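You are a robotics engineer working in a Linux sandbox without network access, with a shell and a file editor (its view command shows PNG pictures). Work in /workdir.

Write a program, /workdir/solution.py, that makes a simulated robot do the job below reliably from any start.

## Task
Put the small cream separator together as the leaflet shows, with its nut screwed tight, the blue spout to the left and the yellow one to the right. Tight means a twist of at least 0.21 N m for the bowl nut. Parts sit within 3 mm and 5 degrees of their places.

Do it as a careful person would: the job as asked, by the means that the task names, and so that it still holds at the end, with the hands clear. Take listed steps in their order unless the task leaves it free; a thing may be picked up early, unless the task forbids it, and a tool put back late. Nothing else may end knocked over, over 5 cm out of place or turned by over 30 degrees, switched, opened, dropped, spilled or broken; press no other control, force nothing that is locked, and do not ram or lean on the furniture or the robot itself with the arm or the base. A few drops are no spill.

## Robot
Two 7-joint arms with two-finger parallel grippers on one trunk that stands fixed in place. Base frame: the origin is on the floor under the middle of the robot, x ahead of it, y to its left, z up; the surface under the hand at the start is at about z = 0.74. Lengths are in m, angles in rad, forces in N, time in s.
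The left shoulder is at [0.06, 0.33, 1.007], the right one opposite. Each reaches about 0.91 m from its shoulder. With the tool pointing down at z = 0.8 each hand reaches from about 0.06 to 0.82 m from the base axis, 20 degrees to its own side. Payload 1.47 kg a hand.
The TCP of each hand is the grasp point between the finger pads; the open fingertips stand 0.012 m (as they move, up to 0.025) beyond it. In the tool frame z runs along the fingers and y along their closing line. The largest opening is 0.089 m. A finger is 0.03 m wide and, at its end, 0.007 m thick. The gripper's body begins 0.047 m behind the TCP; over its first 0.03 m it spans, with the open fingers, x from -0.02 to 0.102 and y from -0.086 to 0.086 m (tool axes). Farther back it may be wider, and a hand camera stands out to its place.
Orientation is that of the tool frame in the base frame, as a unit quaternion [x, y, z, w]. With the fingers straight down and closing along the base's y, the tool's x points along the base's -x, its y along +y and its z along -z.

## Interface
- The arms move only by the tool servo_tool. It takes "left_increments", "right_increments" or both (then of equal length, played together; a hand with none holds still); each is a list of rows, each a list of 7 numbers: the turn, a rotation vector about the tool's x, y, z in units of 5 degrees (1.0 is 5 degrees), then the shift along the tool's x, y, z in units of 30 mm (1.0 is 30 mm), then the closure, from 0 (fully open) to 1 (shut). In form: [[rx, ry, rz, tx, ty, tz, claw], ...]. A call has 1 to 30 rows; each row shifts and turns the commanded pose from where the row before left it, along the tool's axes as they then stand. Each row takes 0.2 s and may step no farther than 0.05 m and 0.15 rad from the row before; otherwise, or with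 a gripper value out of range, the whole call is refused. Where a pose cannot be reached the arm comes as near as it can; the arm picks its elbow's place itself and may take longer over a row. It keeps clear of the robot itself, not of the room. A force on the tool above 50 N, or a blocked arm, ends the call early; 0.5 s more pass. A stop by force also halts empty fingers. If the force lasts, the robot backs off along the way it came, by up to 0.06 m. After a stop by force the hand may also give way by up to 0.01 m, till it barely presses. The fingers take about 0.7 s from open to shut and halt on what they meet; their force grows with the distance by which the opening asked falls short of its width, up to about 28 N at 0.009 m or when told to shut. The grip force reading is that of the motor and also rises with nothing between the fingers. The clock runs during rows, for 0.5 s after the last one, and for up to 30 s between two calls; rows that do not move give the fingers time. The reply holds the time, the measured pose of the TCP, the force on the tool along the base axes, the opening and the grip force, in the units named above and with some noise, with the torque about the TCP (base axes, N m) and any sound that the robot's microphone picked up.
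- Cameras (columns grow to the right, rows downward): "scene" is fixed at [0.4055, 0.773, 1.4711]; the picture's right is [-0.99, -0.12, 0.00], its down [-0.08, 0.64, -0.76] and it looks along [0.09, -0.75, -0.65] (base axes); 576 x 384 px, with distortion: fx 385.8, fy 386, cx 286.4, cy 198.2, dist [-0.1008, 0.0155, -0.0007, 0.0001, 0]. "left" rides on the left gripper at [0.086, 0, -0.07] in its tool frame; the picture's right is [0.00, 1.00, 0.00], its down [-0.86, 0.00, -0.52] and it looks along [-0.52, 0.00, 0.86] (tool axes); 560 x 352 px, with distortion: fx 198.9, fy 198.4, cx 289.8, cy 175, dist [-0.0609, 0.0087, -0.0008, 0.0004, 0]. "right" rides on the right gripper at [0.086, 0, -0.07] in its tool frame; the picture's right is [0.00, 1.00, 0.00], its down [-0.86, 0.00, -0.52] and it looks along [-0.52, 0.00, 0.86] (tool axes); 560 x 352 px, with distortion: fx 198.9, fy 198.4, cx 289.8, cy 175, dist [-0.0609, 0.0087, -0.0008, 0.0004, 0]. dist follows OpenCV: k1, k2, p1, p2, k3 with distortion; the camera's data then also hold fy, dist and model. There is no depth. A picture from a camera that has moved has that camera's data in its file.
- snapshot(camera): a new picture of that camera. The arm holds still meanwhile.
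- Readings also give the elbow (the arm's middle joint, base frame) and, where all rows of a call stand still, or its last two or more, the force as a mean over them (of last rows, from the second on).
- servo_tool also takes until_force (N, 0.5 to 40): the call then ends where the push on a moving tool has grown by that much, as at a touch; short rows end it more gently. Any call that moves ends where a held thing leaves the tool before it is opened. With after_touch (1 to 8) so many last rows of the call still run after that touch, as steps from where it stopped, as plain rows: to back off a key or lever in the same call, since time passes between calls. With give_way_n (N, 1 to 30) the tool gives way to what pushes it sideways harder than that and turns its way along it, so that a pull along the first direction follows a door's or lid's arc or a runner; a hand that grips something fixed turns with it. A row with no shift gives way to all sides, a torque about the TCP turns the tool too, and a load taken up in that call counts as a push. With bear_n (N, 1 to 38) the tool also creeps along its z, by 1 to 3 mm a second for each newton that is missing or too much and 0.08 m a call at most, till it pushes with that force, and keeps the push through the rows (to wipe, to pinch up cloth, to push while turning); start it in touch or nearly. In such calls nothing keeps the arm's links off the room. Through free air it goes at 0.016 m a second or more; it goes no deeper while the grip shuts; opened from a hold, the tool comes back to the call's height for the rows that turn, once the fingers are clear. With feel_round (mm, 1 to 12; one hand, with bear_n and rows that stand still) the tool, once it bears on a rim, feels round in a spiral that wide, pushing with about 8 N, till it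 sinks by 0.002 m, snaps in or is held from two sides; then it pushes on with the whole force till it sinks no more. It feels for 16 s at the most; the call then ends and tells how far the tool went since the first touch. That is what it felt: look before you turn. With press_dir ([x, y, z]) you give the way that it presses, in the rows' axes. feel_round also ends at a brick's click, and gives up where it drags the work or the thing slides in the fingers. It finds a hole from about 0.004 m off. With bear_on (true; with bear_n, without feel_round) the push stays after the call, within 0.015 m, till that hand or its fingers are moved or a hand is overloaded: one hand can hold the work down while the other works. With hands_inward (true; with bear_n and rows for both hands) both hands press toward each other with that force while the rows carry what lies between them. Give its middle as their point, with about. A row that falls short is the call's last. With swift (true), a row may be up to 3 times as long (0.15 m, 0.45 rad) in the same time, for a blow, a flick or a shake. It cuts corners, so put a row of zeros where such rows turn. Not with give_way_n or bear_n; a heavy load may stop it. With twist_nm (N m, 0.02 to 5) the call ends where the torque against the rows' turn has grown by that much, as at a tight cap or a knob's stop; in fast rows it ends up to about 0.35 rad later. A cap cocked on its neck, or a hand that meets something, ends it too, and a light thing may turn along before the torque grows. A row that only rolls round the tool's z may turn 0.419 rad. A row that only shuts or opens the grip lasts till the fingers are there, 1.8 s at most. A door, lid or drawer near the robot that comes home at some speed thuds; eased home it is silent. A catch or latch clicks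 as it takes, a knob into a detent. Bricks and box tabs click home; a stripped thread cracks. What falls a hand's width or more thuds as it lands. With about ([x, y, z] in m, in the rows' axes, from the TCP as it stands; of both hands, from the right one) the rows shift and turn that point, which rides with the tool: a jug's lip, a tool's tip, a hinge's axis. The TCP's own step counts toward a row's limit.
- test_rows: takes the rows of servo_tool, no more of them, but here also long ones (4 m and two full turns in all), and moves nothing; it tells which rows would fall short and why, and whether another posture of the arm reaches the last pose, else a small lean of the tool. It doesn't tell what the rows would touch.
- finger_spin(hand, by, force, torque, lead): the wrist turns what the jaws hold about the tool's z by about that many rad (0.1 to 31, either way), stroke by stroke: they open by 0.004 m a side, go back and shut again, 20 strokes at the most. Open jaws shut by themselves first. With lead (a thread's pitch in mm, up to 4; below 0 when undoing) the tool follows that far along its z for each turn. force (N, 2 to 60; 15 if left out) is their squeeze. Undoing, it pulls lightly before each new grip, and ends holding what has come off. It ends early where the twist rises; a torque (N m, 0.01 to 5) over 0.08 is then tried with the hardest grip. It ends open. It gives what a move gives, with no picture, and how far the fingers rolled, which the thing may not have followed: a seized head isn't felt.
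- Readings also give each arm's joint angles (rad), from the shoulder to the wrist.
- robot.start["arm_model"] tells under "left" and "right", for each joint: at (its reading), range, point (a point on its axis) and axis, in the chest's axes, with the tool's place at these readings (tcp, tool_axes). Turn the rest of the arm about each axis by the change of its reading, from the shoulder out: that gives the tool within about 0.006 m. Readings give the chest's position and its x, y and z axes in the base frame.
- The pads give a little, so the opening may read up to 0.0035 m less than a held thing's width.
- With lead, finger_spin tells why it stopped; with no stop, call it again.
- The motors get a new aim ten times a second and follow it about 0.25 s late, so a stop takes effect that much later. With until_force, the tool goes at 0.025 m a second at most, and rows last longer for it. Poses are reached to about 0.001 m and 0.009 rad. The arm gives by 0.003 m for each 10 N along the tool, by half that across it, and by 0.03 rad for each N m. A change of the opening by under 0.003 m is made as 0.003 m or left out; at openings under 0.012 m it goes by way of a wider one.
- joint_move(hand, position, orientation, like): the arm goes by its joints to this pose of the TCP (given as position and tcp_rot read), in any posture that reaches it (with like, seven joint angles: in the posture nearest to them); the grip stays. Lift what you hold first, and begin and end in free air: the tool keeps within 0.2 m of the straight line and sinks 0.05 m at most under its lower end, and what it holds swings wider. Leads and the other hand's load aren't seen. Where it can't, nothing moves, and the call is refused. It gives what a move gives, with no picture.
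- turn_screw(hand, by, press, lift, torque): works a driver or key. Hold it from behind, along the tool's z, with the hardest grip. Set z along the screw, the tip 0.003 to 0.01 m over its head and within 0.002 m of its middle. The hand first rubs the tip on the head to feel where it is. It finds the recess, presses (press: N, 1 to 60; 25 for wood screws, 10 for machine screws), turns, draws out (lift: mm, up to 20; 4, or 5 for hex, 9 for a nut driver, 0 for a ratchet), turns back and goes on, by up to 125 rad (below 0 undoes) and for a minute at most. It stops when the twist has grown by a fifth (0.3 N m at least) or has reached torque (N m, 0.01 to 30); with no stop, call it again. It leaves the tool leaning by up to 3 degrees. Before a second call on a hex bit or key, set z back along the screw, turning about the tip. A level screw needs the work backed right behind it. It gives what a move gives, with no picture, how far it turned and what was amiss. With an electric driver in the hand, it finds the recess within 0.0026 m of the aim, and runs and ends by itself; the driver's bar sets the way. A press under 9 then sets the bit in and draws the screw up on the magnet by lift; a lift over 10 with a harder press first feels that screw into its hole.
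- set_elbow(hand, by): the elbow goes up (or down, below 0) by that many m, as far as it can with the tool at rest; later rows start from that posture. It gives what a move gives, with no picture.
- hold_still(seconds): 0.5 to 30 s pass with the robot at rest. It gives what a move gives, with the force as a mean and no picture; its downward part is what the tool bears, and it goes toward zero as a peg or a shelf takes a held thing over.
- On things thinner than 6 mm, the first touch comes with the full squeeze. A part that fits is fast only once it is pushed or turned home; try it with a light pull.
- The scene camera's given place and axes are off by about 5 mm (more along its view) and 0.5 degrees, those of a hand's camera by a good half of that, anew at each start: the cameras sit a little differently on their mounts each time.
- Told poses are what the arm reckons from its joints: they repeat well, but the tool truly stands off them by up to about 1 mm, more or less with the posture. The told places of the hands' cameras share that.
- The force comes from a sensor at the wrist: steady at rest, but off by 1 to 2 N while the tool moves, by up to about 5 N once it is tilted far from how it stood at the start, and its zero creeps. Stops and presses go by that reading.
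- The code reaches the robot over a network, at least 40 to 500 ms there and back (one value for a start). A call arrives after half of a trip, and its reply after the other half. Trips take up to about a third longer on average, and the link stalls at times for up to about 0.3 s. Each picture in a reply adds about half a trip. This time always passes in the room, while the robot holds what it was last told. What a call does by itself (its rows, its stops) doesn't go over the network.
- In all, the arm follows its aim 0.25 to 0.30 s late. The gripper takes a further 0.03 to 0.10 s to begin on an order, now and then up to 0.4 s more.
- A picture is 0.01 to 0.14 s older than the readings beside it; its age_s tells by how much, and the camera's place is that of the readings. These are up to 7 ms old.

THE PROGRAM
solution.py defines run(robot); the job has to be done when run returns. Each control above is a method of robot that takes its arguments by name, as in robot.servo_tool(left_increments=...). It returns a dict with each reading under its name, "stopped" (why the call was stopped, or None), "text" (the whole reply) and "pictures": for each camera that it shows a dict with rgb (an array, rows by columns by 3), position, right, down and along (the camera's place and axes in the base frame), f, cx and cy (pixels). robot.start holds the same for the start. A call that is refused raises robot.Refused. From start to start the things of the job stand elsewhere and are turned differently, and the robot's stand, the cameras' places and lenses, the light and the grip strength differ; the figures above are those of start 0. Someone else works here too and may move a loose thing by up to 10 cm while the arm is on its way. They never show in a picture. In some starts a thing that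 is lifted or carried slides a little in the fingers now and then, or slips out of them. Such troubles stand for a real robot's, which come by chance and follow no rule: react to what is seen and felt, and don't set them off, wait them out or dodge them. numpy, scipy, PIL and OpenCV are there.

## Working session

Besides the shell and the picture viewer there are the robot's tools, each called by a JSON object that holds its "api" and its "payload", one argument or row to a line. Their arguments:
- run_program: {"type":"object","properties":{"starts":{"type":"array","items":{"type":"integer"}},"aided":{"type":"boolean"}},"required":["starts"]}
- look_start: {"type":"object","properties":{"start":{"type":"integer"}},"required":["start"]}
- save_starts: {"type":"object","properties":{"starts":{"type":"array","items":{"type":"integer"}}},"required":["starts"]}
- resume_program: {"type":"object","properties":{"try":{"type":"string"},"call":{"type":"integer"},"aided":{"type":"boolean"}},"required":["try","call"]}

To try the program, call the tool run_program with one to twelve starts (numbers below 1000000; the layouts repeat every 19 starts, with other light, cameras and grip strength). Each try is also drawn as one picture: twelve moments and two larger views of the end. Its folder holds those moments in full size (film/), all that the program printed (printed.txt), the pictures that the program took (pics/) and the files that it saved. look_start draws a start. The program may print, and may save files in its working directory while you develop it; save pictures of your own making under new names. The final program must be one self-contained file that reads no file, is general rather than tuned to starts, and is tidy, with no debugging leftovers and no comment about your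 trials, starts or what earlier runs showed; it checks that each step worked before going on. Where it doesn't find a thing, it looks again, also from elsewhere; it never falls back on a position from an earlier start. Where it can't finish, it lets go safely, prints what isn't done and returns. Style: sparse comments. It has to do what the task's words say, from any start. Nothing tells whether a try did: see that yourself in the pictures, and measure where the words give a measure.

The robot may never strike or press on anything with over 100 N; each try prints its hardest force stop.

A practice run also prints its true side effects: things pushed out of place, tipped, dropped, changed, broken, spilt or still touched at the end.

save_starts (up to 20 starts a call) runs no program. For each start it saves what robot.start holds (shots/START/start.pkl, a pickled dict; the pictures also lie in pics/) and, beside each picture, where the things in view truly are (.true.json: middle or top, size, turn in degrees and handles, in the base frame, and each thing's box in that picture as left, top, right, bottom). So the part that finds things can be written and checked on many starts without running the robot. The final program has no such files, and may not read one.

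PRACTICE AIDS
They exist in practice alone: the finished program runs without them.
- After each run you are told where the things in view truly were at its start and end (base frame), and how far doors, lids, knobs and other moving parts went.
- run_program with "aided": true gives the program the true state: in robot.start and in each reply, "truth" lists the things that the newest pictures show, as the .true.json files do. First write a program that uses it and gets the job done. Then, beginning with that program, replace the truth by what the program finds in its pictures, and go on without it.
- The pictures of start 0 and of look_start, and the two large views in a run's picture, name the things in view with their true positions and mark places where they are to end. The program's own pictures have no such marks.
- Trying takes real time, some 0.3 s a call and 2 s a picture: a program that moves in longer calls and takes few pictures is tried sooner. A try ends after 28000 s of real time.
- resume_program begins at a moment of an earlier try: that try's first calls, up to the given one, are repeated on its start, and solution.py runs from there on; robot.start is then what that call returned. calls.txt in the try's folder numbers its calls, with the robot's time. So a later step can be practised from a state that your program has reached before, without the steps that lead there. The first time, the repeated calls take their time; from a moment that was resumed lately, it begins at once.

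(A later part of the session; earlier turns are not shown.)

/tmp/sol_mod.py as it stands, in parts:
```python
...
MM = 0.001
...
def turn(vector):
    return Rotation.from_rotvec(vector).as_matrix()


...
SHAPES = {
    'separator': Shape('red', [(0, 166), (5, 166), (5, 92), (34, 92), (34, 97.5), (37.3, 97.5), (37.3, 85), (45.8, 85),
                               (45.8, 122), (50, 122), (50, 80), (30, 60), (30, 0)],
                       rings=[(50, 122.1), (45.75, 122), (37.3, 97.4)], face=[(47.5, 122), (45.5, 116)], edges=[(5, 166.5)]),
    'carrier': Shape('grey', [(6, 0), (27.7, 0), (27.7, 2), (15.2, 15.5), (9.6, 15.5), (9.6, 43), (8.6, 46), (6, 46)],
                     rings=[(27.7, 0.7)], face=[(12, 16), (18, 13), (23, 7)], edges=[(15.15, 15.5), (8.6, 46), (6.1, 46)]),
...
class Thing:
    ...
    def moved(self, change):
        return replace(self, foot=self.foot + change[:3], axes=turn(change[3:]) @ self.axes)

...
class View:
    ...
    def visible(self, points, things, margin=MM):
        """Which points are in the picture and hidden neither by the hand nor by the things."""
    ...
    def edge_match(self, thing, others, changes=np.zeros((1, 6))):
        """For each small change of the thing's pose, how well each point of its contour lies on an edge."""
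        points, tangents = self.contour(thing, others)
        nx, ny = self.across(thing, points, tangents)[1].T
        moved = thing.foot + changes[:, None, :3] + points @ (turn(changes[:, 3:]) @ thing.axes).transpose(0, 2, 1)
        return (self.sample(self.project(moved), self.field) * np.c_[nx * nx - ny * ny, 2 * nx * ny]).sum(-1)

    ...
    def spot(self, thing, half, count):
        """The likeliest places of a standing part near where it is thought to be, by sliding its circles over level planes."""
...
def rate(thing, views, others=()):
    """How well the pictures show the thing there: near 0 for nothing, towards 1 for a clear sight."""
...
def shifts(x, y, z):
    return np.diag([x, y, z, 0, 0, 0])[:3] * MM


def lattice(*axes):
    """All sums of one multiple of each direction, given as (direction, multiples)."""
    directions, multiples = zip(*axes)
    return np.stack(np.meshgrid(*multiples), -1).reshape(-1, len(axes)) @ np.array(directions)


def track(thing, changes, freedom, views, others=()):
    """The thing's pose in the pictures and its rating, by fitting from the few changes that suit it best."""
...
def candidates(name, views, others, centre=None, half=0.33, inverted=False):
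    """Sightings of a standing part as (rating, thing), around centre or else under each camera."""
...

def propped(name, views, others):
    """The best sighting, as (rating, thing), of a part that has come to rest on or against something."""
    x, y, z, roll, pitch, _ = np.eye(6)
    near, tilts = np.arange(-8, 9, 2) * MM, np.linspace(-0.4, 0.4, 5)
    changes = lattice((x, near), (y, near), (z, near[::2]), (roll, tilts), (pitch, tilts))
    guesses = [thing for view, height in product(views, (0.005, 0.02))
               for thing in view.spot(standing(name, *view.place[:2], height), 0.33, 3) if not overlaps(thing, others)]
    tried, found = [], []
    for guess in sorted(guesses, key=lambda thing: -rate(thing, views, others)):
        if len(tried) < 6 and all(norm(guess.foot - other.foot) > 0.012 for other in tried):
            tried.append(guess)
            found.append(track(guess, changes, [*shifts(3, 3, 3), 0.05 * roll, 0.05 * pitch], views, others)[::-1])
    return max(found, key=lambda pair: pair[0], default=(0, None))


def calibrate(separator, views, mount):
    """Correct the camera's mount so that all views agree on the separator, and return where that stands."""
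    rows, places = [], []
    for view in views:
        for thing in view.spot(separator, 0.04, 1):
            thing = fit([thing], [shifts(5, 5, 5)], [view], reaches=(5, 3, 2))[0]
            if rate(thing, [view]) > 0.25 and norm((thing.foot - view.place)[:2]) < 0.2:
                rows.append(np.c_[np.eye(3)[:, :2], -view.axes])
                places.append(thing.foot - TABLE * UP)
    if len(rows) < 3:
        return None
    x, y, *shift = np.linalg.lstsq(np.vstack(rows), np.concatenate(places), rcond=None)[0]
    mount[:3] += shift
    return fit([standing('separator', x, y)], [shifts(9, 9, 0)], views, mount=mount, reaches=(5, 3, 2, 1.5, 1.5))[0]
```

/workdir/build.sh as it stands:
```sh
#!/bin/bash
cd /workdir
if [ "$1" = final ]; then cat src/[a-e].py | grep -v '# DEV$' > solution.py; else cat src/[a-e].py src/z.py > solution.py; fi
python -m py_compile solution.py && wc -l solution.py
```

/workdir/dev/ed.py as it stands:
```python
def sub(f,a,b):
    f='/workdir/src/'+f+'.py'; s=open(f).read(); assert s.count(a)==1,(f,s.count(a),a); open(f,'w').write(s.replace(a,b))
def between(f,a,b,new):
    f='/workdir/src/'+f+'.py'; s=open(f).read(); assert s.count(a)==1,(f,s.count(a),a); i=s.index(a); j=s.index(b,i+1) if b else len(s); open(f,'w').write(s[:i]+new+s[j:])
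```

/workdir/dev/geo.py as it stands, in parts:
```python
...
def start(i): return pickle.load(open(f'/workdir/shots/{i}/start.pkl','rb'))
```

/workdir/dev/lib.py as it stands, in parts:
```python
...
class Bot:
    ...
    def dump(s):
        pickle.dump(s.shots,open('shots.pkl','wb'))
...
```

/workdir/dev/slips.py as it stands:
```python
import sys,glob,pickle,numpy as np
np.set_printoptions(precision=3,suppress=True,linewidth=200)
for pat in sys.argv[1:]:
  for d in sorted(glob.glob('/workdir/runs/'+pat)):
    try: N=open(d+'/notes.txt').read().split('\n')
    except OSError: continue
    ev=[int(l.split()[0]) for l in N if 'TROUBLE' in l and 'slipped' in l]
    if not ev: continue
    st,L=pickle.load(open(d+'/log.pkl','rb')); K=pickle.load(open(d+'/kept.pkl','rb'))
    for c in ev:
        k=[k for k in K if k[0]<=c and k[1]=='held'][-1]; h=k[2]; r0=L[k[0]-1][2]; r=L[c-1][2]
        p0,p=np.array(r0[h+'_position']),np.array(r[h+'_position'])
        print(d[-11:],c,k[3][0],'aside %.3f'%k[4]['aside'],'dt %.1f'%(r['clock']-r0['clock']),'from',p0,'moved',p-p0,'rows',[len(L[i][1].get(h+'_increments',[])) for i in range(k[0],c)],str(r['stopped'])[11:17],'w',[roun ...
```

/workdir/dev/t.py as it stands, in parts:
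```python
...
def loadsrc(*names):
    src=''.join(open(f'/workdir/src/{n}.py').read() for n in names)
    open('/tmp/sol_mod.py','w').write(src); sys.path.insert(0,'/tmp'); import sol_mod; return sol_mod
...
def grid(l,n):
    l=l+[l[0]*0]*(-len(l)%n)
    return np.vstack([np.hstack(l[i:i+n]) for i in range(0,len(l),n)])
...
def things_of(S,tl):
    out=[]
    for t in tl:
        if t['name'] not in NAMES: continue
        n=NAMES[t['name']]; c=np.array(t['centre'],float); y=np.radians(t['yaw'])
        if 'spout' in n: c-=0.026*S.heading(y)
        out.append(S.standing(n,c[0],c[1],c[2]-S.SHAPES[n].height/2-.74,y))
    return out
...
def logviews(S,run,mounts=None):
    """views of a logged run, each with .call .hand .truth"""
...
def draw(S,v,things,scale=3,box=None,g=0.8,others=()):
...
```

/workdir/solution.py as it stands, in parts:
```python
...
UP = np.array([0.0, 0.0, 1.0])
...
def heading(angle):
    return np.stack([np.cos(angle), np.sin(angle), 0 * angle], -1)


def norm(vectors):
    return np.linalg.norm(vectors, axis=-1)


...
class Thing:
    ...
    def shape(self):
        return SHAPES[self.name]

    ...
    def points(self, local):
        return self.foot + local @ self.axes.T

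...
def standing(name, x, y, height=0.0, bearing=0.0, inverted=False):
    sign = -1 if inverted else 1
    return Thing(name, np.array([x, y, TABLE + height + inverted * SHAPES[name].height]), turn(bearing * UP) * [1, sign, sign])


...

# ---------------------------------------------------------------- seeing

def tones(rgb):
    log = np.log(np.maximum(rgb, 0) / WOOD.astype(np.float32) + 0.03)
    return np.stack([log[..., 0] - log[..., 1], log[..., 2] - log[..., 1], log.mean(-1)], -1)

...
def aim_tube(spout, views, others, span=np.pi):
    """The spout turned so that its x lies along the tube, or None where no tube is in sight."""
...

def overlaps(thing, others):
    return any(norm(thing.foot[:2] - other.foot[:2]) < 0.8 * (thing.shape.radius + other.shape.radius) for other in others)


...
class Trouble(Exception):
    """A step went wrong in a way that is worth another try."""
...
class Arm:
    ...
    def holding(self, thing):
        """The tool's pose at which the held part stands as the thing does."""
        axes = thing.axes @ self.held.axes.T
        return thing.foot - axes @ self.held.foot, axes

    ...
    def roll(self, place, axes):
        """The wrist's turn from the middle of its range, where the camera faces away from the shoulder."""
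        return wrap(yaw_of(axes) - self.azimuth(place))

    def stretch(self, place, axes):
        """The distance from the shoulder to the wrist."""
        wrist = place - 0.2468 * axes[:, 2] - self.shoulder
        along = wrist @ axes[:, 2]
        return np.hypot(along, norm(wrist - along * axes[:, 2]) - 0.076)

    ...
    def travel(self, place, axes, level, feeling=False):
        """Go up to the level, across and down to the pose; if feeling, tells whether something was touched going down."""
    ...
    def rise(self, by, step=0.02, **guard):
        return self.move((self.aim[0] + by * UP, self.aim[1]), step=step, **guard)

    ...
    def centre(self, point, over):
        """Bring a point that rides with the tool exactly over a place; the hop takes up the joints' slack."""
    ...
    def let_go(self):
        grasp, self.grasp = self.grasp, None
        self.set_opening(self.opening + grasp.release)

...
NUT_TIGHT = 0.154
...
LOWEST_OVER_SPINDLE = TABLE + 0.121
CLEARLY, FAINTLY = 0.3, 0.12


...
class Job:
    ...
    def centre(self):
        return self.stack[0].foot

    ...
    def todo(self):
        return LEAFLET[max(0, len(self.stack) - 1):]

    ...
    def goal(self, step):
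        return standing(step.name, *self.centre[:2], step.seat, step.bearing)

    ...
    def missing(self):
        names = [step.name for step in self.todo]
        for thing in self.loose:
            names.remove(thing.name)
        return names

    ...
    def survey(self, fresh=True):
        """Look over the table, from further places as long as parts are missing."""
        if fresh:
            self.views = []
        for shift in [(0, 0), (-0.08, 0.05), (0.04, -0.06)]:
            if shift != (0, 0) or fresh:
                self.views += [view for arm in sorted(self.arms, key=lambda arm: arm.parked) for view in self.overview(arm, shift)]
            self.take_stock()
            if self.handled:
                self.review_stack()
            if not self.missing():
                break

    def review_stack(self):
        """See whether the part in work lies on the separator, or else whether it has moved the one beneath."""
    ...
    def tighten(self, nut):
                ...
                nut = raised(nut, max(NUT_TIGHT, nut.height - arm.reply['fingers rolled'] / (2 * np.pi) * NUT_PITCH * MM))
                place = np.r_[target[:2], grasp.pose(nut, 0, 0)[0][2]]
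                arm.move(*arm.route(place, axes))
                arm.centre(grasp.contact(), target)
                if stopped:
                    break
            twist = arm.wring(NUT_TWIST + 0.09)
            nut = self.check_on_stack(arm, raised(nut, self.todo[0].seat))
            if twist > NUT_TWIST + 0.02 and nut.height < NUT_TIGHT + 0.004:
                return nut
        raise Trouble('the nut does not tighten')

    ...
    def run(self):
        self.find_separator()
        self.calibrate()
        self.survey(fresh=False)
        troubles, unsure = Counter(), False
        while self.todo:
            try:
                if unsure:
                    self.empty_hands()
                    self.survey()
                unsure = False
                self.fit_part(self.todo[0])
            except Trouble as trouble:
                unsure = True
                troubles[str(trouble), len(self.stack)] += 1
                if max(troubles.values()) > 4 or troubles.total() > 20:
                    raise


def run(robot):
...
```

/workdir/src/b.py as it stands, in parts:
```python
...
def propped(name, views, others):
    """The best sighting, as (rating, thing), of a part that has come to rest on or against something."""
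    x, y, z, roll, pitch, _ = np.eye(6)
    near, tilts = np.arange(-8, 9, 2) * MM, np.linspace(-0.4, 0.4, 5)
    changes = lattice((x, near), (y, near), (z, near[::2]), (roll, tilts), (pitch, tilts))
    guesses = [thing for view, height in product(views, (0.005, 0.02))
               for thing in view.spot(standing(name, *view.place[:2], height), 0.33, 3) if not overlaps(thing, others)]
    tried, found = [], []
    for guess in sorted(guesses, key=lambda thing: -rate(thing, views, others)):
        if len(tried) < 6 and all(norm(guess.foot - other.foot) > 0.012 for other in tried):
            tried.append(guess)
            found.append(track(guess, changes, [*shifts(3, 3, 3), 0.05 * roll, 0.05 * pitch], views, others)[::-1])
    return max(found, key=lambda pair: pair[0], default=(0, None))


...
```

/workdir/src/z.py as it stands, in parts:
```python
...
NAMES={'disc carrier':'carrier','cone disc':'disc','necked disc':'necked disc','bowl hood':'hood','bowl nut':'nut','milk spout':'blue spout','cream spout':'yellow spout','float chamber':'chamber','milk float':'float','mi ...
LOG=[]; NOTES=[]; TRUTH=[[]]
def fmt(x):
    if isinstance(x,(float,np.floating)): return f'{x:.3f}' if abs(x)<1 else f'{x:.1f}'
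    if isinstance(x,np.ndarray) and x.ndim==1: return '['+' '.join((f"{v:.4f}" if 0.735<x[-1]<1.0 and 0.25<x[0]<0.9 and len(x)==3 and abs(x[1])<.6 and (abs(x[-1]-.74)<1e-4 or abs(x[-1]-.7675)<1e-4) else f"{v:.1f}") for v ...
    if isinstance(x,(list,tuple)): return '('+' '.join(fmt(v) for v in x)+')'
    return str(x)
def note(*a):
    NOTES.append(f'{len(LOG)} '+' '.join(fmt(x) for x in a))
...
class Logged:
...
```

```bash
cd /workdir; python - <<'E'
import sys; sys.path.insert(0,'dev')
from ed import *
sub('b','''def overlaps(thing, others):
    return any(norm(thing.foot[:2] - other.foot[:2]) < 0.8 * (''','''def overlaps(thing, others, share=0.8):
    return any(norm(thing.foot[:2] - other.foot[:2]) < share * (''')
sub('b',"0.33, 3) if not overlaps(thing, others)]","0.33, 3) if not overlaps(thing, others, 0.5)]")
sub('b','''    """The best sighting, as (rating, thing), of a part that has come to rest on or against something."""''','''    """The part as the pictures show it resting on or against something, or None."""''')
sub('b',"views, others)[::-1])\n    return max(found, key=lambda pair: pair[0], default=(0, None))",'''views, others))
    thing, rating = max(found, key=lambda pair: pair[1], default=(None, 0))
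    note('propped', name, thing and thing.foot * 1e3, thing and np.degrees(thing.lean), rating)  # DEV
    if rating < CLEARLY:
        return None
    return aim_tube(thing, views, others) if 'spout' in name else thing''')
sub('e',"CLEARLY, FAINTLY = 0.3, 0.12\n","")
sub('b',"# ---------------------------------------------------------------- seeing\n","# ---------------------------------------------------------------- seeing\n\nCLEARLY, FAINTLY = 0.3, 0.12\n\n")
sub('e',"""                self.review_stack()
            if not self.missing():""","""                self.review_stack()
                name = self.todo[0].name
                thing = name in self.missing() and propped(name, self.views, self.stack + self.loose)
                self.loose += [thing] if thing else []
            if not self.missing():""")
sub('e',"""                unsure = True
                troubles[str(trouble), len(self.stack)] += 1
                if max(troubles.values()) > 4 or troubles.total() > 20:
                    raise
""","""                unsure = True
                troubles[str(trouble), len(self.stack)] += 1
                if max(troubles.values()) > 4 or troubles.total() > 20:
                    raise
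                print(f'Looking again because {trouble}.')
""")
sub('e',"""nut.height < NUT_TIGHT + 0.004:
                return nut""","""nut.height < NUT_TIGHT + 0.004:
                print(f'The nut is tight: it held {twist:.2f} N m.')
                return nut""")
E
cat > dev/placetest.py <<'E'

import random
_print = print
def print(*a):
    if not str(a[0]).startswith(('Looking', 'The nut')): _print(*a)
DONE = set(); STATE = dict(last=None); SEEN = {}
_seat = Job.seat
def seat(self, arm, goal, step):
    if step.name in DONE or step.name == 'disc': return _seat(self, arm, goal, step)
    DONE.add(step.name); r = arm.held.shape.radius; pegs = np.array(self.pegs)
    mid = pegs.mean(0); u, v = np.linalg.svd(pegs - mid)[2]
    for _ in range(3000):
        kind = RNG.choice(['edge', 'board', 'part', 'base'])
        if kind == 'edge':
            a, b = (RNG.uniform(-0.12, 0.12), RNG.choice([-1, 1]) * (0.085 + RNG.uniform(0.1, 0.7) * r)) if RNG.random() < 0.6 else (RNG.choice([-1, 1]) * (0.128 + RNG.uniform(0.1, 0.7) * r), RNG.uniform(-0.08, 0.08))
            p = mid + a * u + b * v
        elif kind == 'board': p = mid + RNG.uniform(-0.11, 0.11) * u + RNG.uniform(-0.07, 0.07) * v
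        elif kind == 'part':
            if not self.loose: continue
            o = RNG.choice(self.loose); p = o.foot[:2] + heading(RNG.uniform(0, 6.3))[:2] * (r + o.shape.radius) * RNG.uniform(0.65, 0.85)
            if o.shape.height > 0.03 or o.height > 0.01: continue
        else:
            if r < 0.04: continue
            p = self.centre[:2] + heading(np.pi / 4 + np.pi / 2 * RNG.randrange(4))[:2] * (0.056 + r)
        if kind in ('edge', 'board') and any(norm(p - o.foot[:2]) < r + o.shape.radius for o in self.loose): continue
        if kind != 'base' and norm(p - self.centre[:2]) < 0.16 or p[0] > self.centre[0] + 0.14 or p[0] < self.centre[0] - 0.14: continue
        h = 0.03 if kind != 'base' else self.top + 0.02
        if kind != 'base' and (norm(pegs - p).min() < r + 0.03): h = 0.052
        rest = standing(step.name, *p, h, goal.bearing); place, axes = arm.holding(rest)
        if arm.stretch(place, axes) < 0.61 and abs(arm.roll(place, axes)) < 2.3 and arm.sign * place[1] > -0.18: break
    else: return _seat(self, arm, goal, step)
    arm.travel(place, axes, max(self.level, place[2] + self.top + 0.02 - h), feeling=True)
    arm.let_go(); arm.rise(0.08); STATE['last'] = step.name; SEEN.clear()
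    raise Trouble(f'dropped {step.name} {kind}')
Job.seat = seat
_getattr = Logged.__getattr__
def getattr_(s, n):
    call = _getattr(s, n)
    def wrapped(**k):
        out = call(**k)
        for t in out.get('truth') or []: SEEN[NAMES.get(t['name'])] = t
        return out
    return wrapped
Logged.__getattr__ = getattr_
_survey = Job.survey
def survey(self, fresh=True):
    first = len(LOG); _survey(self, fresh)
    name = STATE['last']; STATE['last'] = None
    if name:
        t = SEEN.get(name); found = [x for x in self.loose if x.name == name]
        note(f"LANDED {name} from {first} {t and (t['centre'], t.get('tilt'))} found {[(fmt(x.points(x.shape.height / 2 * UP) * 1e3), round(np.degrees(x.lean))) for x in found]}")
        if not found and self.todo[0].name == name: skip(self)
def skip(self):
    name = self.todo[0].name; note('SKIP', name)
    if name in ('blue spout', 'yellow spout', 'chamber', 'carrier', 'hood'): raise LookupError('test over')
    self.stack.append(self.stack[-1]); self.loose = [x for x in self.loose if x.name != name]
Job.survey = survey
_run = run
def run(robot):
    global RNG
    RNG = random.Random(str(robot.start['left_position']) + 'b')
    _run(robot)
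E
./build.sh; cat dev/placetest.py >> solution.py; python -m py_compile solution.py
```

```text
1417 solution.py
```

{"api": "run_program", "payload": {
  "starts": [11,12,13,14,16,17],
  "aided": true
}}

```text
start 11: the program ran to its end; ended at 1106 s after 447 calls; force stops 0; side effects: none; picture: runs/031_start11/film.png
truly, at the start (base frame, m): disc carrier middle [0.548, -0.096, 0.763], turned 121.0 degrees; cone disc middle [0.675, 0.427, 0.776], turned -108.0 degrees; cone disc middle [0.649, 0.346, 0.776], turned -108.0 degrees; cone disc middle [0.622, 0.266, 0.776], turned -108.0 degrees; cone disc middle [0.756, 0.401, 0.776], turned -108.0 degrees; cone disc middle [0.729, 0.32, 0.776], turned -108.0 degrees; necked disc middle [0.703, 0.239, 0.783], turned -108.0 degrees; bowl hood middle [0.51, 0.141, 0.771], turned 152.0 degrees; milk spout middle [0.713, -0.106, 0.754], turned -8.0 degrees; cream spout middle [0.49, 0.013, 0.754], turned 3.0 degrees; float chamber middle [0.62, -0.269, 0.763], turned 87.0 degrees; milk float middle [0.496, 0.234, 0.753], turned 92.0 degrees; milk tank middle [0.795, -0.338, 0.772], turned 63.0 degrees; bowl nut middle [0.508, 0.382, 0.746], turned 98.0 degrees
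truly, at the end (base frame, m): disc carrier middle [0.63, 0.049, 0.855], turned 126.0 degrees; cone disc middle [0.63, 0.049, 0.86], turned -129.0 degrees; necked disc middle [0.717, 0.333, 0.783], turned -121.0 degrees; bowl hood middle [0.658, 0.39, 0.798], turned 122.0 degrees; milk spout middle [0.713, -0.106, 0.754], turned -8.0 degrees; cream spout middle [0.49, 0.013, 0.754], turned 3.0 degrees; float chamber middle [0.62, -0.269, 0.763], turned 87.0 degrees; milk float middle [0.496, 0.234, 0.753], turned 92.0 degrees; milk tank middle [0.795, -0.338, 0.772], turned 63.0 degrees; bowl nut middle [0.508, 0.382, 0.746], turned 98.0 degrees
truly, parts that move: small separator crank turns from 0 (shut) to 360 (open) degrees: 0 at the start, 0 to 0 on the way, 0 at the end
Stopped because the fingers missed the hood. Not done: hood, nut, blue spout, yellow spout, chamber, float, tank.
troubles ['328 reseat hood', '333 the fingers missed the hood', '356 reseat hood', '361 the fingers missed the hood', '384 reseat hood', '389 the fingers missed the hood', '412 reseat hood', '419 the fingers missed the hood']

start 12: the program ran to its end; ended at 1852 s after 614 calls; force stops 0; side effects: none; picture: runs/031_start12/film.png
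truly, at the start (base frame, m): disc carrier middle [0.47, 0.22, 0.763], turned 2.0 degrees; cone disc middle [0.562, 0.427, 0.776], turned -74.0 degrees; cone disc middle [0.586, 0.345, 0.776], turned -74.0 degrees; cone disc middle [0.61, 0.264, 0.776], turned -74.0 degrees; cone disc middle [0.644, 0.451, 0.776], turned -74.0 degrees; cone disc middle [0.668, 0.369, 0.776], turned -74.0 degrees; necked disc middle [0.691, 0.287, 0.783], turned -74.0 degrees; bowl hood middle [0.429, 0.416, 0.771], turned -70.0 degrees; milk spout middle [0.683, -0.034, 0.754], turned 80.0 degrees; cream spout middle [0.526, -0.097, 0.754], turned -87.0 degrees; float chamber middle [0.434, -0.286, 0.763], turned -3.0 degrees; milk float middle [0.392, 0.054, 0.753], turned 165.0 degrees; milk tank middle [0.565, -0.281, 0.772], turned 90.0 degrees; bowl nut middle [0.435, 0.572, 0.746], turned -19.0 degrees
truly, at the end (base frame, m): disc carrier middle [0.53, 0.1, 0.855], turned -19.0 degrees; necked disc middle [0.53, 0.1, 0.871], turned -93.0 degrees; bowl hood middle [0.368, 0.356, 0.771], turned -127.0 degrees; milk spout middle [0.683, -0.034, 0.754], turned 80.0 degrees; cream spout middle [0.526, -0.097, 0.754], turned -87.0 degrees; float chamber middle [0.434, -0.286, 0.763], turned -3.0 degrees; milk float middle [0.392, 0.054, 0.753], turned 165.0 degrees; milk tank middle [0.565, -0.281, 0.772], turned 90.0 degrees; bowl nut middle [0.435, 0.572, 0.746], turned -19.0 degrees
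truly, parts that move: small separator crank turns from 0 (shut) to 360 (open) degrees: 0 at the start, 0 to 0 on the way, 0 at the end
Stopped because the hood is nowhere to be seen. Not done: hood, nut, blue spout, yellow spout, chamber, float, tank.
troubles ['281 the hood slipped out of the fingers', '348 the hood is nowhere to be seen', '414 the hood is nowhere to be seen', '480 the hood is nowhere to be seen', '546 the hood is nowhere to be seen', '612 the hood is nowhere to be seen']

start 13: the program ran to its end; ended at 2011 s after 615 calls; force stops 0; side effects: none; picture: runs/031_start13/film.png
truly, at the start (base frame, m): disc carrier middle [0.701, 0.212, 0.763], turned 84.0 degrees; cone disc middle [0.652, 0.507, 0.776], turned -103.0 degrees; cone disc middle [0.633, 0.424, 0.776], turned -103.0 degrees; cone disc middle [0.614, 0.342, 0.776], turned -103.0 degrees; cone disc middle [0.735, 0.488, 0.776], turned -103.0 degrees; cone disc middle [0.716, 0.405, 0.776], turned -103.0 degrees; necked disc middle [0.696, 0.322, 0.783], turned -103.0 degrees; bowl hood middle [0.435, 0.463, 0.771], turned 84.0 degrees; milk spout middle [0.726, 0.084, 0.754], turned 88.0 degrees; cream spout middle [0.561, -0.007, 0.754], turned -172.0 degrees; float chamber middle [0.536, -0.23, 0.763], turned -7.0 degrees; milk float middle [0.435, 0.097, 0.753], turned -98.0 degrees; milk tank middle [0.728, -0.196, 0.772], turned -67.0 degrees; bowl nut middle [0.51, 0.248, 0.746], turned -70.0 degrees
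truly, at the end (base frame, m): disc carrier middle [0.58, 0.15, 0.855], turned 80.0 degrees; cone disc middle [0.58, 0.15, 0.86], turned -113.0 degrees; cone disc middle [0.58, 0.15, 0.852], turned -102.0 degrees; necked disc middle [0.619, 0.379, 0.783], turned -158.0 degrees; bowl hood middle [0.435, 0.463, 0.771], turned 84.0 degrees; milk spout middle [0.726, 0.084, 0.754], turned 88.0 degrees; cream spout middle [0.561, -0.007, 0.754], turned -172.0 degrees; float chamber middle [0.536, -0.23, 0.763], turned -7.0 degrees; milk float middle [0.435, 0.097, 0.753], turned -98.0 degrees; milk tank middle [0.728, -0.196, 0.772], turned -67.0 degrees; bowl nut middle [0.51, 0.248, 0.746], turned -70.0 degrees
truly, parts that move: small separator crank turns from 0 (shut) to 360 (open) degrees: 0 at the start, 0 to 0 on the way, 0 at the end
Stopped because the necked disc is nowhere to be seen. Not done: necked disc, hood, nut, blue spout, yellow spout, chamber, float, tank.
troubles ['48 the carrier has been moved', '282 the necked disc slipped out of the fingers', '349 the necked disc is nowhere to be seen', '415 the necked disc is nowhere to be seen', '481 the necked disc is nowhere to be seen', '547 the necked disc is nowhere to be seen', '613 the necked disc is nowhere to be seen']

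start 14: the program ran to its end; ended at 2299 s after 1058 calls; force stops 2, the hardest at 50 N; side effects: none; picture: runs/031_start14/film.png
truly, at the start (base frame, m): disc carrier middle [0.366, 0.419, 0.763], turned -81.0 degrees; cone disc middle [0.467, 0.397, 0.776], turned -66.0 degrees; cone disc middle [0.502, 0.32, 0.776], turned -66.0 degrees; cone disc middle [0.537, 0.242, 0.776], turned -66.0 degrees; cone disc middle [0.544, 0.432, 0.776], turned -66.0 degrees; cone disc middle [0.579, 0.355, 0.776], turned -66.0 degrees; necked disc middle [0.614, 0.277, 0.783], turned -66.0 degrees; bowl hood middle [0.6, 0.556, 0.771], turned -119.0 degrees; milk spout middle [0.495, -0.054, 0.754], turned 79.0 degrees; cream spout middle [0.328, -0.094, 0.754], turned -70.0 degrees; float chamber middle [0.386, -0.302, 0.763], turned -79.0 degrees; milk float middle [0.376, 0.165, 0.753], turned -169.0 degrees; milk tank middle [0.644, -0.246, 0.772], turned -63.0 degrees; bowl nut middle [0.292, 0.166, 0.746], turned 8.0 degrees; small separator crank middle [0.565, 0.1, 0.771], turned to 0.0 degrees (shut 0.0, open 360.0); drying board middle [0.54, 0.337, 0.764], turned -66.0 degrees
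truly, at the end (base frame, m): necked disc middle [0.621, 0.418, 0.758], turned 66.0 degrees; bowl hood middle [0.565, 0.286, 0.796], turned -156.0 degrees; milk spout middle [0.48, 0.126, 0.87], turned 90.0 degrees; cream spout middle [0.479, 0.074, 0.892], turned -90.0 degrees; float chamber middle [0.366, 0.26, 0.771], turned 95.0 degrees; milk tank middle [0.644, -0.246, 0.772], turned -63.0 degrees; bowl nut middle [0.42, -0.111, 0.755], turned -54.0 degrees
truly, parts that move: small separator crank turns from 0 (shut) to 360 (open) degrees: 0 at the start, 0 to 0 on the way, -0 at the end
Stopped because the chamber has been moved. Not done: chamber, float, tank.
troubles ['333 reseat hood', '338 the fingers missed the hood', '339 the left arm did not get there: stopped in row 2', '340 the left arm did not get there: stopped in row 3', '341 the left arm did not get there: stopped in row 3', '364 reseat hood', '371 the fingers missed the hood', '392 reseat hood']

start 16: the program ran to its end; ended at 2229 s after 758 calls; force stops 0; side effects: none; picture: runs/031_start16/film.png
truly, at the start (base frame, m): disc carrier middle [0.378, 0.157, 0.763], turned -27.0 degrees; cone disc middle [0.56, 0.47, 0.776], turned -86.0 degrees; cone disc middle [0.567, 0.385, 0.776], turned -86.0 degrees; cone disc middle [0.573, 0.3, 0.776], turned -86.0 degrees; cone disc middle [0.645, 0.476, 0.776], turned -86.0 degrees; cone disc middle [0.651, 0.391, 0.776], turned -86.0 degrees; necked disc middle [0.658, 0.306, 0.783], turned -86.0 degrees; bowl hood middle [0.441, 0.425, 0.771], turned -61.0 degrees; milk spout middle [0.629, -0.107, 0.754], turned -105.0 degrees; cream spout middle [0.394, 0.016, 0.754], turned -72.0 degrees; float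 chamber middle [0.433, -0.259, 0.763], turned -11.0 degrees; milk float middle [0.482, -0.15, 0.753], turned -82.0 degrees; milk tank middle [0.666, -0.297, 0.772], turned -84.0 degrees; bowl nut middle [0.396, 0.29, 0.746], turned -30.0 degrees
truly, at the end (base frame, m): disc carrier middle [0.531, 0.1, 0.855], turned -49.0 degrees; cone disc middle [0.531, 0.1, 0.852], turned -107.0 degrees; necked disc middle [0.531, 0.1, 0.871], turned -104.0 degrees; bowl hood middle [0.593, 0.427, 0.784], turned -6.0 degrees; milk spout middle [0.629, -0.107, 0.754], turned -105.0 degrees; cream spout middle [0.394, 0.016, 0.754], turned -72.0 degrees; float chamber middle [0.433, -0.259, 0.763], turned -11.0 degrees; milk float middle [0.482, -0.15, 0.753], turned -82.0 degrees; milk tank middle [0.666, -0.297, 0.772], turned -84.0 degrees; bowl nut middle [0.396, 0.29, 0.746], turned -30.0 degrees
truly, parts that move: small separator crank turns from 0 (shut) to 360 (open) degrees: 0 at the start, 0 to 0 on the way, 0 at the end
Stopped because the hood is nowhere to be seen. Not done: hood, nut, blue spout, yellow spout, chamber, float, tank.
troubles ['316 the hood has been moved', '342 the hood has been moved', '368 the hood has been moved', '394 the hood has been moved', '425 the hood slipped out of the fingers', '492 the hood is nowhere to be seen', '558 the hood is nowhere to be seen', '624 the hood is nowhere to be seen']

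start 17: the program ran to its end; ended at 1587 s after 569 calls; force stops 0; side effects: none; picture: runs/031_start17/film.png
truly, at the start (base frame, m): disc carrier middle [0.461, 0.129, 0.763], turned 156.0 degrees; cone disc middle [0.643, 0.329, 0.776], turned -95.0 degrees; cone disc middle [0.636, 0.245, 0.776], turned -95.0 degrees; cone disc middle [0.629, 0.16, 0.776], turned -95.0 degrees; cone disc middle [0.728, 0.323, 0.776], turned -95.0 degrees; cone disc middle [0.721, 0.238, 0.776], turned -95.0 degrees; necked disc middle [0.714, 0.153, 0.783], turned -95.0 degrees; bowl hood middle [0.447, 0.294, 0.771], turned 55.0 degrees; milk spout middle [0.711, -0.186, 0.754], turned -130.0 degrees; cream spout middle [0.481, -0.197, 0.754], turned 169.0 degrees; float chamber middle [0.456, -0.336, 0.763], turned 3.0 degrees; milk float middle [0.406, -0.051, 0.753], turned -6.0 degrees; milk tank middle [0.72, -0.397, 0.772], turned 165.0 degrees; bowl nut middle [0.484, 0.378, 0.746], turned 36.0 degrees; drying board middle [0.679, 0.241, 0.764], turned -95.0 degrees
truly, at the end (base frame, m): bowl hood middle [0.482, 0.343, 0.777], turned 58.0 degrees; cream spout middle [0.481, -0.197, 0.754], turned 169.0 degrees; float chamber middle [0.456, -0.336, 0.763], turned 3.0 degrees; milk float middle [0.406, -0.051, 0.753], turned -6.0 degrees; milk tank middle [0.72, -0.397, 0.772], turned 165.0 degrees; bowl nut middle [0.484, 0.378, 0.746], turned 36.0 degrees
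truly, parts that move: small separator crank turns from 0 (shut) to 360 (open) degrees: 0 at the start, 0 to 0 on the way, 0 at the end
Stopped because the hood has been moved. Not done: hood, nut, blue spout, yellow spout, chamber, float, tank.
troubles ['375 the hood has been moved', '423 the hood has been moved', '471 the hood has been moved', '519 the hood has been moved', '567 the hood has been moved']
```

```bash
cd /workdir; for s in 11 12 13 14 16 17; do echo "=== $s"; grep -E "LANDED|dropped|SKIP|propped|slipped" runs/031_start$s/notes.txt | grep -v STOPPED | sed 's/(None.*//; s/(stopped.*//' | cut -c1-150 | awk '!/propped/ || n++<7' | head -24; done
```

```text
=== 11
58 TROUBLE dropped carrier edge 
73 LANDED carrier from 58 ([0.619, 0.471, 0.763], 0) found [('[618.6 472.1 763.0]', 0)]
225 TROUBLE dropped necked disc board 
248 propped necked disc [728.0 318.2 750.4] 9.0 0.242
270 propped necked disc [723.7 315.2 751.1] 0.845 0.213
292 propped necked disc [723.4 314.4 751.1] 1.5 0.200
292 LANDED necked disc from 225 ([0.717, 0.333, 0.783], 37) found []
292 SKIP necked disc
305 TROUBLE dropped hood board 
328 LANDED hood from 305 ([0.658, 0.39, 0.798], 33) found [('[632.7 48.6 864.2]', 3)]
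=== 12
58 TROUBLE dropped carrier edge 
73 LANDED carrier from 58 ([0.576, 0.499, 0.763], 0) found [('[576.6 499.9 763.0]', 0)]
225 TROUBLE dropped necked disc board 
248 propped necked disc [614.1 365.0 767.3] 29.2 0.390
248 LANDED necked disc from 225 ([0.62, 0.369, 0.781], 29) found [('[620.3 369.3 780.8]', 29)]
281 TROUBLE the hood slipped out of the fingers 
304 propped hood [454.2 -237.7 767.8] 2.6 0.203
326 propped hood [436.4 -245.1 764.6] 0.720 0.159
348 propped hood [446.5 -251.0 758.2] 1.6 0.138
370 propped hood [454.4 -240.7 763.4] 2.8 0.200
392 propped hood [446.6 -246.5 761.7] 5.8 0.150
414 propped hood [362.4 363.8 739.3] 13.7 0.167
=== 13
78 TROUBLE dropped carrier edge 
93 LANDED carrier from 78 ([0.568, 0.458, 0.763], 0) found [('[568.6 457.4 763.0]', 0)]
250 TROUBLE dropped necked disc board 
273 propped necked disc [627.7 473.6 753.3] 0.245 0.532
273 LANDED necked disc from 250 ([0.627, 0.473, 0.769], 0) found [('[627.7 473.7 768.8]', 0)]
282 TROUBLE the necked disc slipped out of the fingers 
305 propped necked disc [616.8 362.0 758.4] 6.8 0.224
327 propped necked disc [616.6 362.5 758.7] 5.7 0.230
349 propped necked disc [616.6 362.9 758.5] 6.1 0.227
371 propped necked disc [617.6 361.5 757.5] 6.1 0.231
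393 propped necked disc [617.3 363.0 758.5] 8.7 0.248
415 propped necked disc [617.3 362.9 758.6] 8.2 0.232
=== 14
57 TROUBLE dropped carrier edge 
72 LANDED carrier from 57 ([0.392, 0.396, 0.763], 0) found [('[391.6 396.3 763.0]', 0)]
231 TROUBLE dropped necked disc board 
254 propped necked disc [607.7 417.8 757.6] 8.6 0.134
276 propped necked disc [504.2 321.7 750.5] 5.3 0.138
298 propped necked disc [504.3 321.0 750.5] 5.4 0.138
298 LANDED necked disc from 231 ([0.621, 0.418, 0.758], 117) found []
298 SKIP necked disc
310 TROUBLE dropped hood board 
333 LANDED hood from 310 ([0.565, 0.286, 0.796], 26) found [('[482.2 98.6 862.6]', 3)]
463 TROUBLE dropped nut part 
484 propped nut [466.3 397.9 765.3] 9.3 0.268
506 propped nut [466.1 398.4 765.6] 10.1 0.259
528 propped nut [542.1 432.1 768.0] 6.1 0.255
528 LANDED nut from 463 ([0.42, -0.111, 0.755], 90) found []
528 SKIP nut
543 TROUBLE dropped blue spout base 
557 LANDED blue spout from 543 ([0.581, -0.017, 0.754], 0) found [('[558.3 -28.9 754.0]', 0)]
594 TROUBLE dropped yellow spout base 
614 LANDED yellow spout from 594 ([0.317, -0.091, 0.754], 180) found [('[304.4 -67.1 754.0]', 180)]
709 TROUBLE dropped chamber base 
773 LANDED chamber from 709 ([0.366, 0.26, 0.771], 11) found [('[366.5 256.4 763.0]', 0)]
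=== 16
58 TROUBLE dropped carrier edge 
81 propped carrier [593.1 526.1 748.2] 17.4 0.396
81 LANDED carrier from 58 ([0.592, 0.532, 0.77], 18) found [('[592.4 532.9 770.1]', 17)]
233 TROUBLE dropped necked disc board 
256 propped necked disc [622.3 376.9 767.9] 29.5 0.567
256 LANDED necked disc from 233 ([0.615, 0.374, 0.781], 29) found [('[615.3 373.8 781.4]', 29)]
290 TROUBLE dropped hood board 
313 propped hood [603.9 443.0 761.5] 3.2 0.303
313 LANDED hood from 290 ([0.616, 0.451, 0.798], 33) found [('[603.7 441.3 792.5]', 3)]
339 propped hood [601.4 445.7 761.8] 6.0 0.322
365 propped hood [605.3 444.5 762.6] 5.0 0.308
391 propped hood [605.0 452.9 762.8] 12.4 0.344
417 propped hood [605.0 452.8 763.1] 11.9 0.353
425 TROUBLE the hood slipped out of the fingers 
=== 17
55 TROUBLE dropped carrier part 
78 propped carrier [722.5 -222.8 753.0] 14.8 0.096
100 propped carrier [720.9 -227.7 757.0] 36.9 0.305
100 LANDED carrier from 55 ([0.718, -0.241, 0.775], 41) found [('[718.9 -241.4 775.4]', 37)]
247 TROUBLE dropped necked disc board 
268 propped necked disc [625.3 158.9 756.2] 1.5 0.268
290 propped necked disc [624.7 158.9 756.7] 1.8 0.259
312 propped necked disc [622.6 158.0 756.4] 0.216 0.249
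312 LANDED necked disc from 247 ([0.642, 0.154, 0.784], 41) found []
312 SKIP necked disc
327 TROUBLE dropped hood part 
370 LANDED hood from 327 ([0.482, 0.343, 0.777], 13) found [('[479.4 342.0 771.0]', 0)]
```

```bash
cd /workdir; cat > dev/v7.py <<'E'
from t import *
S=loadsrc('a')  if 0 else None
import pickle
src=''.join(l for n in 'ab' for l in open(f'/workdir/src/{n}.py') if not l.rstrip().endswith('# DEV'))
open('/tmp/sol_mod.py','w').write(src); sys.path.insert(0,'/tmp'); import sol_mod as S
ims=[]
for run,lo,hi,name in [('031_start12',282,304,'bowl hood'),('031_start13',283,305,'necked disc'),('031_start11',305,328,'bowl hood'),('031_start11',225,248,'necked disc')]:
    V=[v for v in logviews(S,run) if lo<=v.call<=hi]
    t=[t for v in V for t in v.truth or [] if t['name']==name][-1]; c=np.array(t['centre']); print(run,t['centre'],t['tilt'],len(V))
    V=[v for v in V if v.visible(c[None],[])[0]]
    V.sort(key=lambda v:np.linalg.norm(v.place-c))
    ims+=[draw(S,v,[],2,(c,130,100)) for v in (V*3)[:3]]
cv2.imwrite('/tmp/o.png',grid(ims,6))
E
rm -f /tmp/o.png; timeout 300 python dev/v7.py; timeout 200 python dev/slips.py '031_start1[23]'
```

```text
031_start12 [0.368, 0.356, 0.771] 116 6
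031_start13 [0.619, 0.379, 0.783] 37 6
031_start11 [0.658, 0.39, 0.798] 33 6
031_start11 [0.717, 0.333, 0.783] 37 6
031_start12 281 hood aside 0.000 dt 5.3 from [0.429 0.416 0.814] moved [0.127 0.057 0.186] rows [8, 4, 6] row 5  w [37.4, 37.4, 37.4, 0.0] gf 27.9
031_start13 282 necked disc aside 0.000 dt 5.8 from [0.627 0.473 0.797] moved [-0.021 -0.148  0.172] rows [7, 4, 11] row 5  w [26.5, 26.5, 26.5, 0.0] gf 27.9
```

View /tmp/o.png

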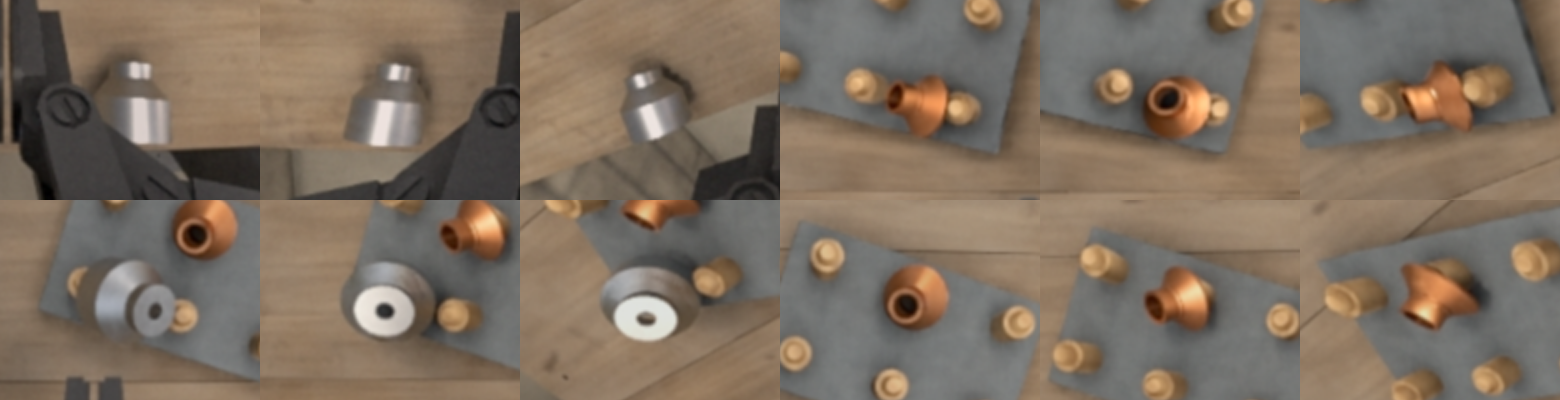

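```bash
cd /workdir; python - <<'E'
import sys; sys.path.insert(0,'dev')
from ed import *
between('b',"def propped(name, views, others):","def calibrate(separator",'''def propped(name, views, others):
    """The best sighting, as (thing, rating), of a part that may have come to rest on or against something."""
    x, y, z, roll, pitch, _ = np.eye(6)
    wide, near, tilts = np.arange(-18, 19, 3) * MM, np.arange(-3, 4, 1.5) * MM, np.linspace(-0.8, 0.8, 9)
    moves, middle = lattice((x, wide), (y, wide), (z, wide[2:-2])), SHAPES[name].height / 2 * UP
    guesses = [thing for view in views for thing in view.spot(standing(name, *view.place[:2], 0.012), 0.33, 3)
               if not overlaps(thing, others, 0.5)]
    tried, options = [], []
    for guess in sorted(guesses, key=lambda thing: -rate(thing, views, others)):
        if len(tried) < 5 and all(norm(guess.foot - other.foot) > 0.015 for other in tried):
            tried.append(guess)
    for guess, lean in product(tried, lattice((roll, tilts), (pitch, tilts))):
        if norm(lean) < 0.85:
            thing = guess.moved(np.r_[middle - turn(lean[3:]) @ middle, lean[3:]])
            thing = thing.moved(moves[sum(view.edge_match(thing, others, moves).sum(1) for view in views).argmax()])
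            options.append((rate(thing, views, others), thing))
    changes = lattice((x, near), (y, near), (z, near), (roll, tilts[2:-2] / 4), (pitch, tilts[2:-2] / 4))
    found = [track(thing, changes, [*shifts(3, 3, 3), 0.05 * roll, 0.05 * pitch], views, others)
             for _, thing in sorted(options, key=lambda pair: -pair[0])[:4]]
    return max(found, key=lambda pair: pair[1], default=(None, 0))


''')
E
cat > dev/proptest.py <<'E'
from t import *
src=''.join(l for n in 'ab' for l in open(f'/workdir/src/{n}.py') if not l.rstrip().endswith('# DEV'))
open('/tmp/sol_mod.py','w').write(src); sys.path.insert(0,'/tmp'); import sol_mod as S
CASES=[('029_start7',75,'carrier'),('029_start8',56,'carrier'),('031_start11',225,'necked disc'),('031_start11',305,'hood'),('031_start12',225,'necked disc'),
('031_start13',250,'necked disc'),('031_start13',282,'necked disc'),('031_start14',310,'hood'),('031_start14',709,'chamber'),('031_start16',58,'carrier'),('031_start16',233,'necked disc'),('031_start16',290,'hood'),
('031_start17',55,'carrier'),('031_start17',247,'necked disc'),('031_start17',327,'hood'),
('031_start12',281,'hood'),('031_start14',231,'necked disc'),('031_start14',463,'nut'),('029_start8',533,'tank'),('029_start10',495,'tank')]
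def load(run,lo,name,n=4):
    f=f'/tmp/pc_{run}_{lo}.pkl'
    if not os.path.exists(f):
        V=[v for v in logviews(S,run) if v.call>lo and v.axes[2,2]>-2 and abs(v.tool[1][2,2]+np.cos(0.49))<0.02][:12]
        pickle.dump(V,open(f,'wb'))
    V=pickle.load(open(f,'rb'))[:n]; tr={}
    for v in V:
        for t in v.truth or []:
            tr[(t['name'],) if t['name']!='cone disc' else (t['name'],round(t['centre'][0],2),round(t['centre'][1],2))]=t
    c=[l for l in open(glob.glob('/workdir/runs/'+run)[0]+'/notes.txt') if ' calibrated ' in l][0].split('[')[1].split()[:2]
    me=[t for t in tr.values() if NAMES.get(t['name'])==name]
    others=[S.standing('separator',*map(float,c))]+things_of(S,[t for t in tr.values() if NAMES.get(t['name'])!=name and not t['tilt']>5])
    return V,me,others
if __name__=='__main__':
  n=int(sys.argv[1])
  for k,(run,lo,name) in enumerate(CASES):
    if len(sys.argv)>2 and str(k) not in sys.argv[2:]: continue
    V,me,others=load(run,lo,name,n)
    t0=time.time(); th,r=S.propped(name,V,others); dt=time.time()-t0
    flat=S.candidates(name,V,others)
    mid=th and th.points(np.array([0,0,th.shape.height/2]))
    print(k,name,'tilt',me and me[0]['tilt'],'| got %.2f'%r,'err',me and th and np.round((mid-me[0]['centre'])*1e3),th and round(np.degrees(th.lean)),'| flat %.2f'%(flat[0][0] if flat else 0),'%.0fs'%dt,flush=True)
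E
timeout 570 python dev/proptest.py 4
```

```text
Traceback (most recent call last):
  File "/workdir/dev/proptest.py", line 25, in <module>
    V,me,others=load(run,lo,name,n)
                ~~~~^^^^^^^^^^^^^^^
  File "/workdir/dev/proptest.py", line 19, in load
    others=[S.standing('separator',*map(float,c))]+things_of(S,[t for t in tr.values() if NAMES.get(t['name'])!=name and not t['tilt']>5])
                                                                                                                             ~^^^^^^^^
KeyError: 'tilt'
```

```bash
cd /workdir; sed -i "s/not t\['tilt'\]>5/not t.get('tilt',0)>5/" dev/proptest.py; timeout 570 python dev/proptest.py 4
```

```text
0 carrier tilt 18 | got 0.44 err [-1.  1. -0.] 19 | flat 0.00 35s
1 carrier tilt 41 | got 0.07 err [-401. -158.  -10.] 54 | flat 0.00 36s
2 necked disc tilt 37 | got 0.42 err [ 0.  0. -2.] 38 | flat 0.12 31s
3 hood tilt 33 | got 0.51 err [-1.  1. -0.] 34 | flat 0.11 30s
4 necked disc tilt 29 | got 0.39 err [ 0.  0. -0.] 29 | flat 0.11 33s
5 necked disc tilt 0 | got 0.53 err [ 1.  1. -0.] 0 | flat 0.26 41s
6 necked disc tilt 37 | got 0.41 err [-1. -0. -0.] 41 | flat 0.14 38s
7 hood tilt 26 | got 0.45 err [-0.  0.  0.] 26 | flat 0.13 34s
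8 chamber tilt 11 | got 0.25 err [ 435. -294.   -9.] 52 | flat 0.17 14s
9 carrier tilt 18 | got 0.40 err [0. 1. 0.] 18 | flat 0.14 28s
10 necked disc tilt 29 | got 0.57 err [ 0. -0.  0.] 29 | flat 0.25 35s
11 hood tilt 33 | got 0.55 err [ 1.  0. -1.] 33 | flat 0.13 35s
12 carrier tilt 41 | got 0.29 err [ 1. -0.  1.] 41 | flat 0.00 32s
```

```bash
cd /workdir; (timeout 500 python dev/proptest.py 4 13 14 15 16 17 18 19 > /tmp/p4.txt 2>&1 &) ; timeout 400 python dev/proptest.py 12 1 8 12; sleep 60; cat /tmp/p4.txt
```

```text
1 carrier tilt 41 | got 0.09 err [-478. -404.   15.] 53 | flat 0.00 111s
8 chamber tilt 11 | got 0.24 err [ 431. -295.   -7.] 54 | flat 0.14 55s
12 carrier tilt 0 | got 0.18 err [ 139. -241.  -79.] 39 | flat 0.00 81s
13 necked disc tilt 41 | got 0.43 err [-1. -1.  2.] 43 | flat 0.17 41s
14 hood tilt 13 | got 0.50 err [-1. -2.  1.] 12 | flat 0.36 47s
15 hood tilt 116 | got 0.27 err [-14. -19.   8.] 50 | flat 0.08 50s
16 necked disc tilt 117 | got 0.22 err [ 0. -3. -2.] 38 | flat 0.09 41s
17 nut tilt 90 | got 0.26 err [ 46. 506.  19.] 9 | flat 0.15 34s
18 tank tilt 1 | got 0.28 err [ 733. -238.  751.] 48 | flat 0.14 16s
19 tank tilt 45 | got 0.26 err [906. 457. 749.] 23 | flat 0.16 20s
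```

```bash
cd /workdir; cat > dev/v8.py <<'E'
from proptest import *
ims=[]
for k in 8,1:
    V,me,others=load(*CASES[k],12); c=np.array(me[0]['centre']); print(c,[v.call for v in V],[ (o.name,o.foot) for o in others if np.linalg.norm(o.foot[:2]-c[:2])<0.09])
    ims+=[draw(S,v,[],2,(c,130,100)) for v in V if v.visible(c[None],[])[0]][:6]; ims+=[ims[0]*0]*(-len(ims)%6)
cv2.imwrite('/tmp/o.png',grid(ims,6))
E
rm -f /tmp/o.png; timeout 200 python dev/v8.py
```

```text
[0.366 0.26  0.771] [712, 715, 720, 723, 732, 735, 740, 743, 754, 757, 762, 765] [('float', array([0.381 , 0.243 , 0.7401]))]
[0.745 0.248 0.775] [59, 62, 67, 70, 81, 84, 89, 92, 103, 106, 111, 114] [('disc', array([0.695 , 0.306 , 0.7676])), ('necked disc', array([0.693 , 0.221 , 0.7675]))]
```

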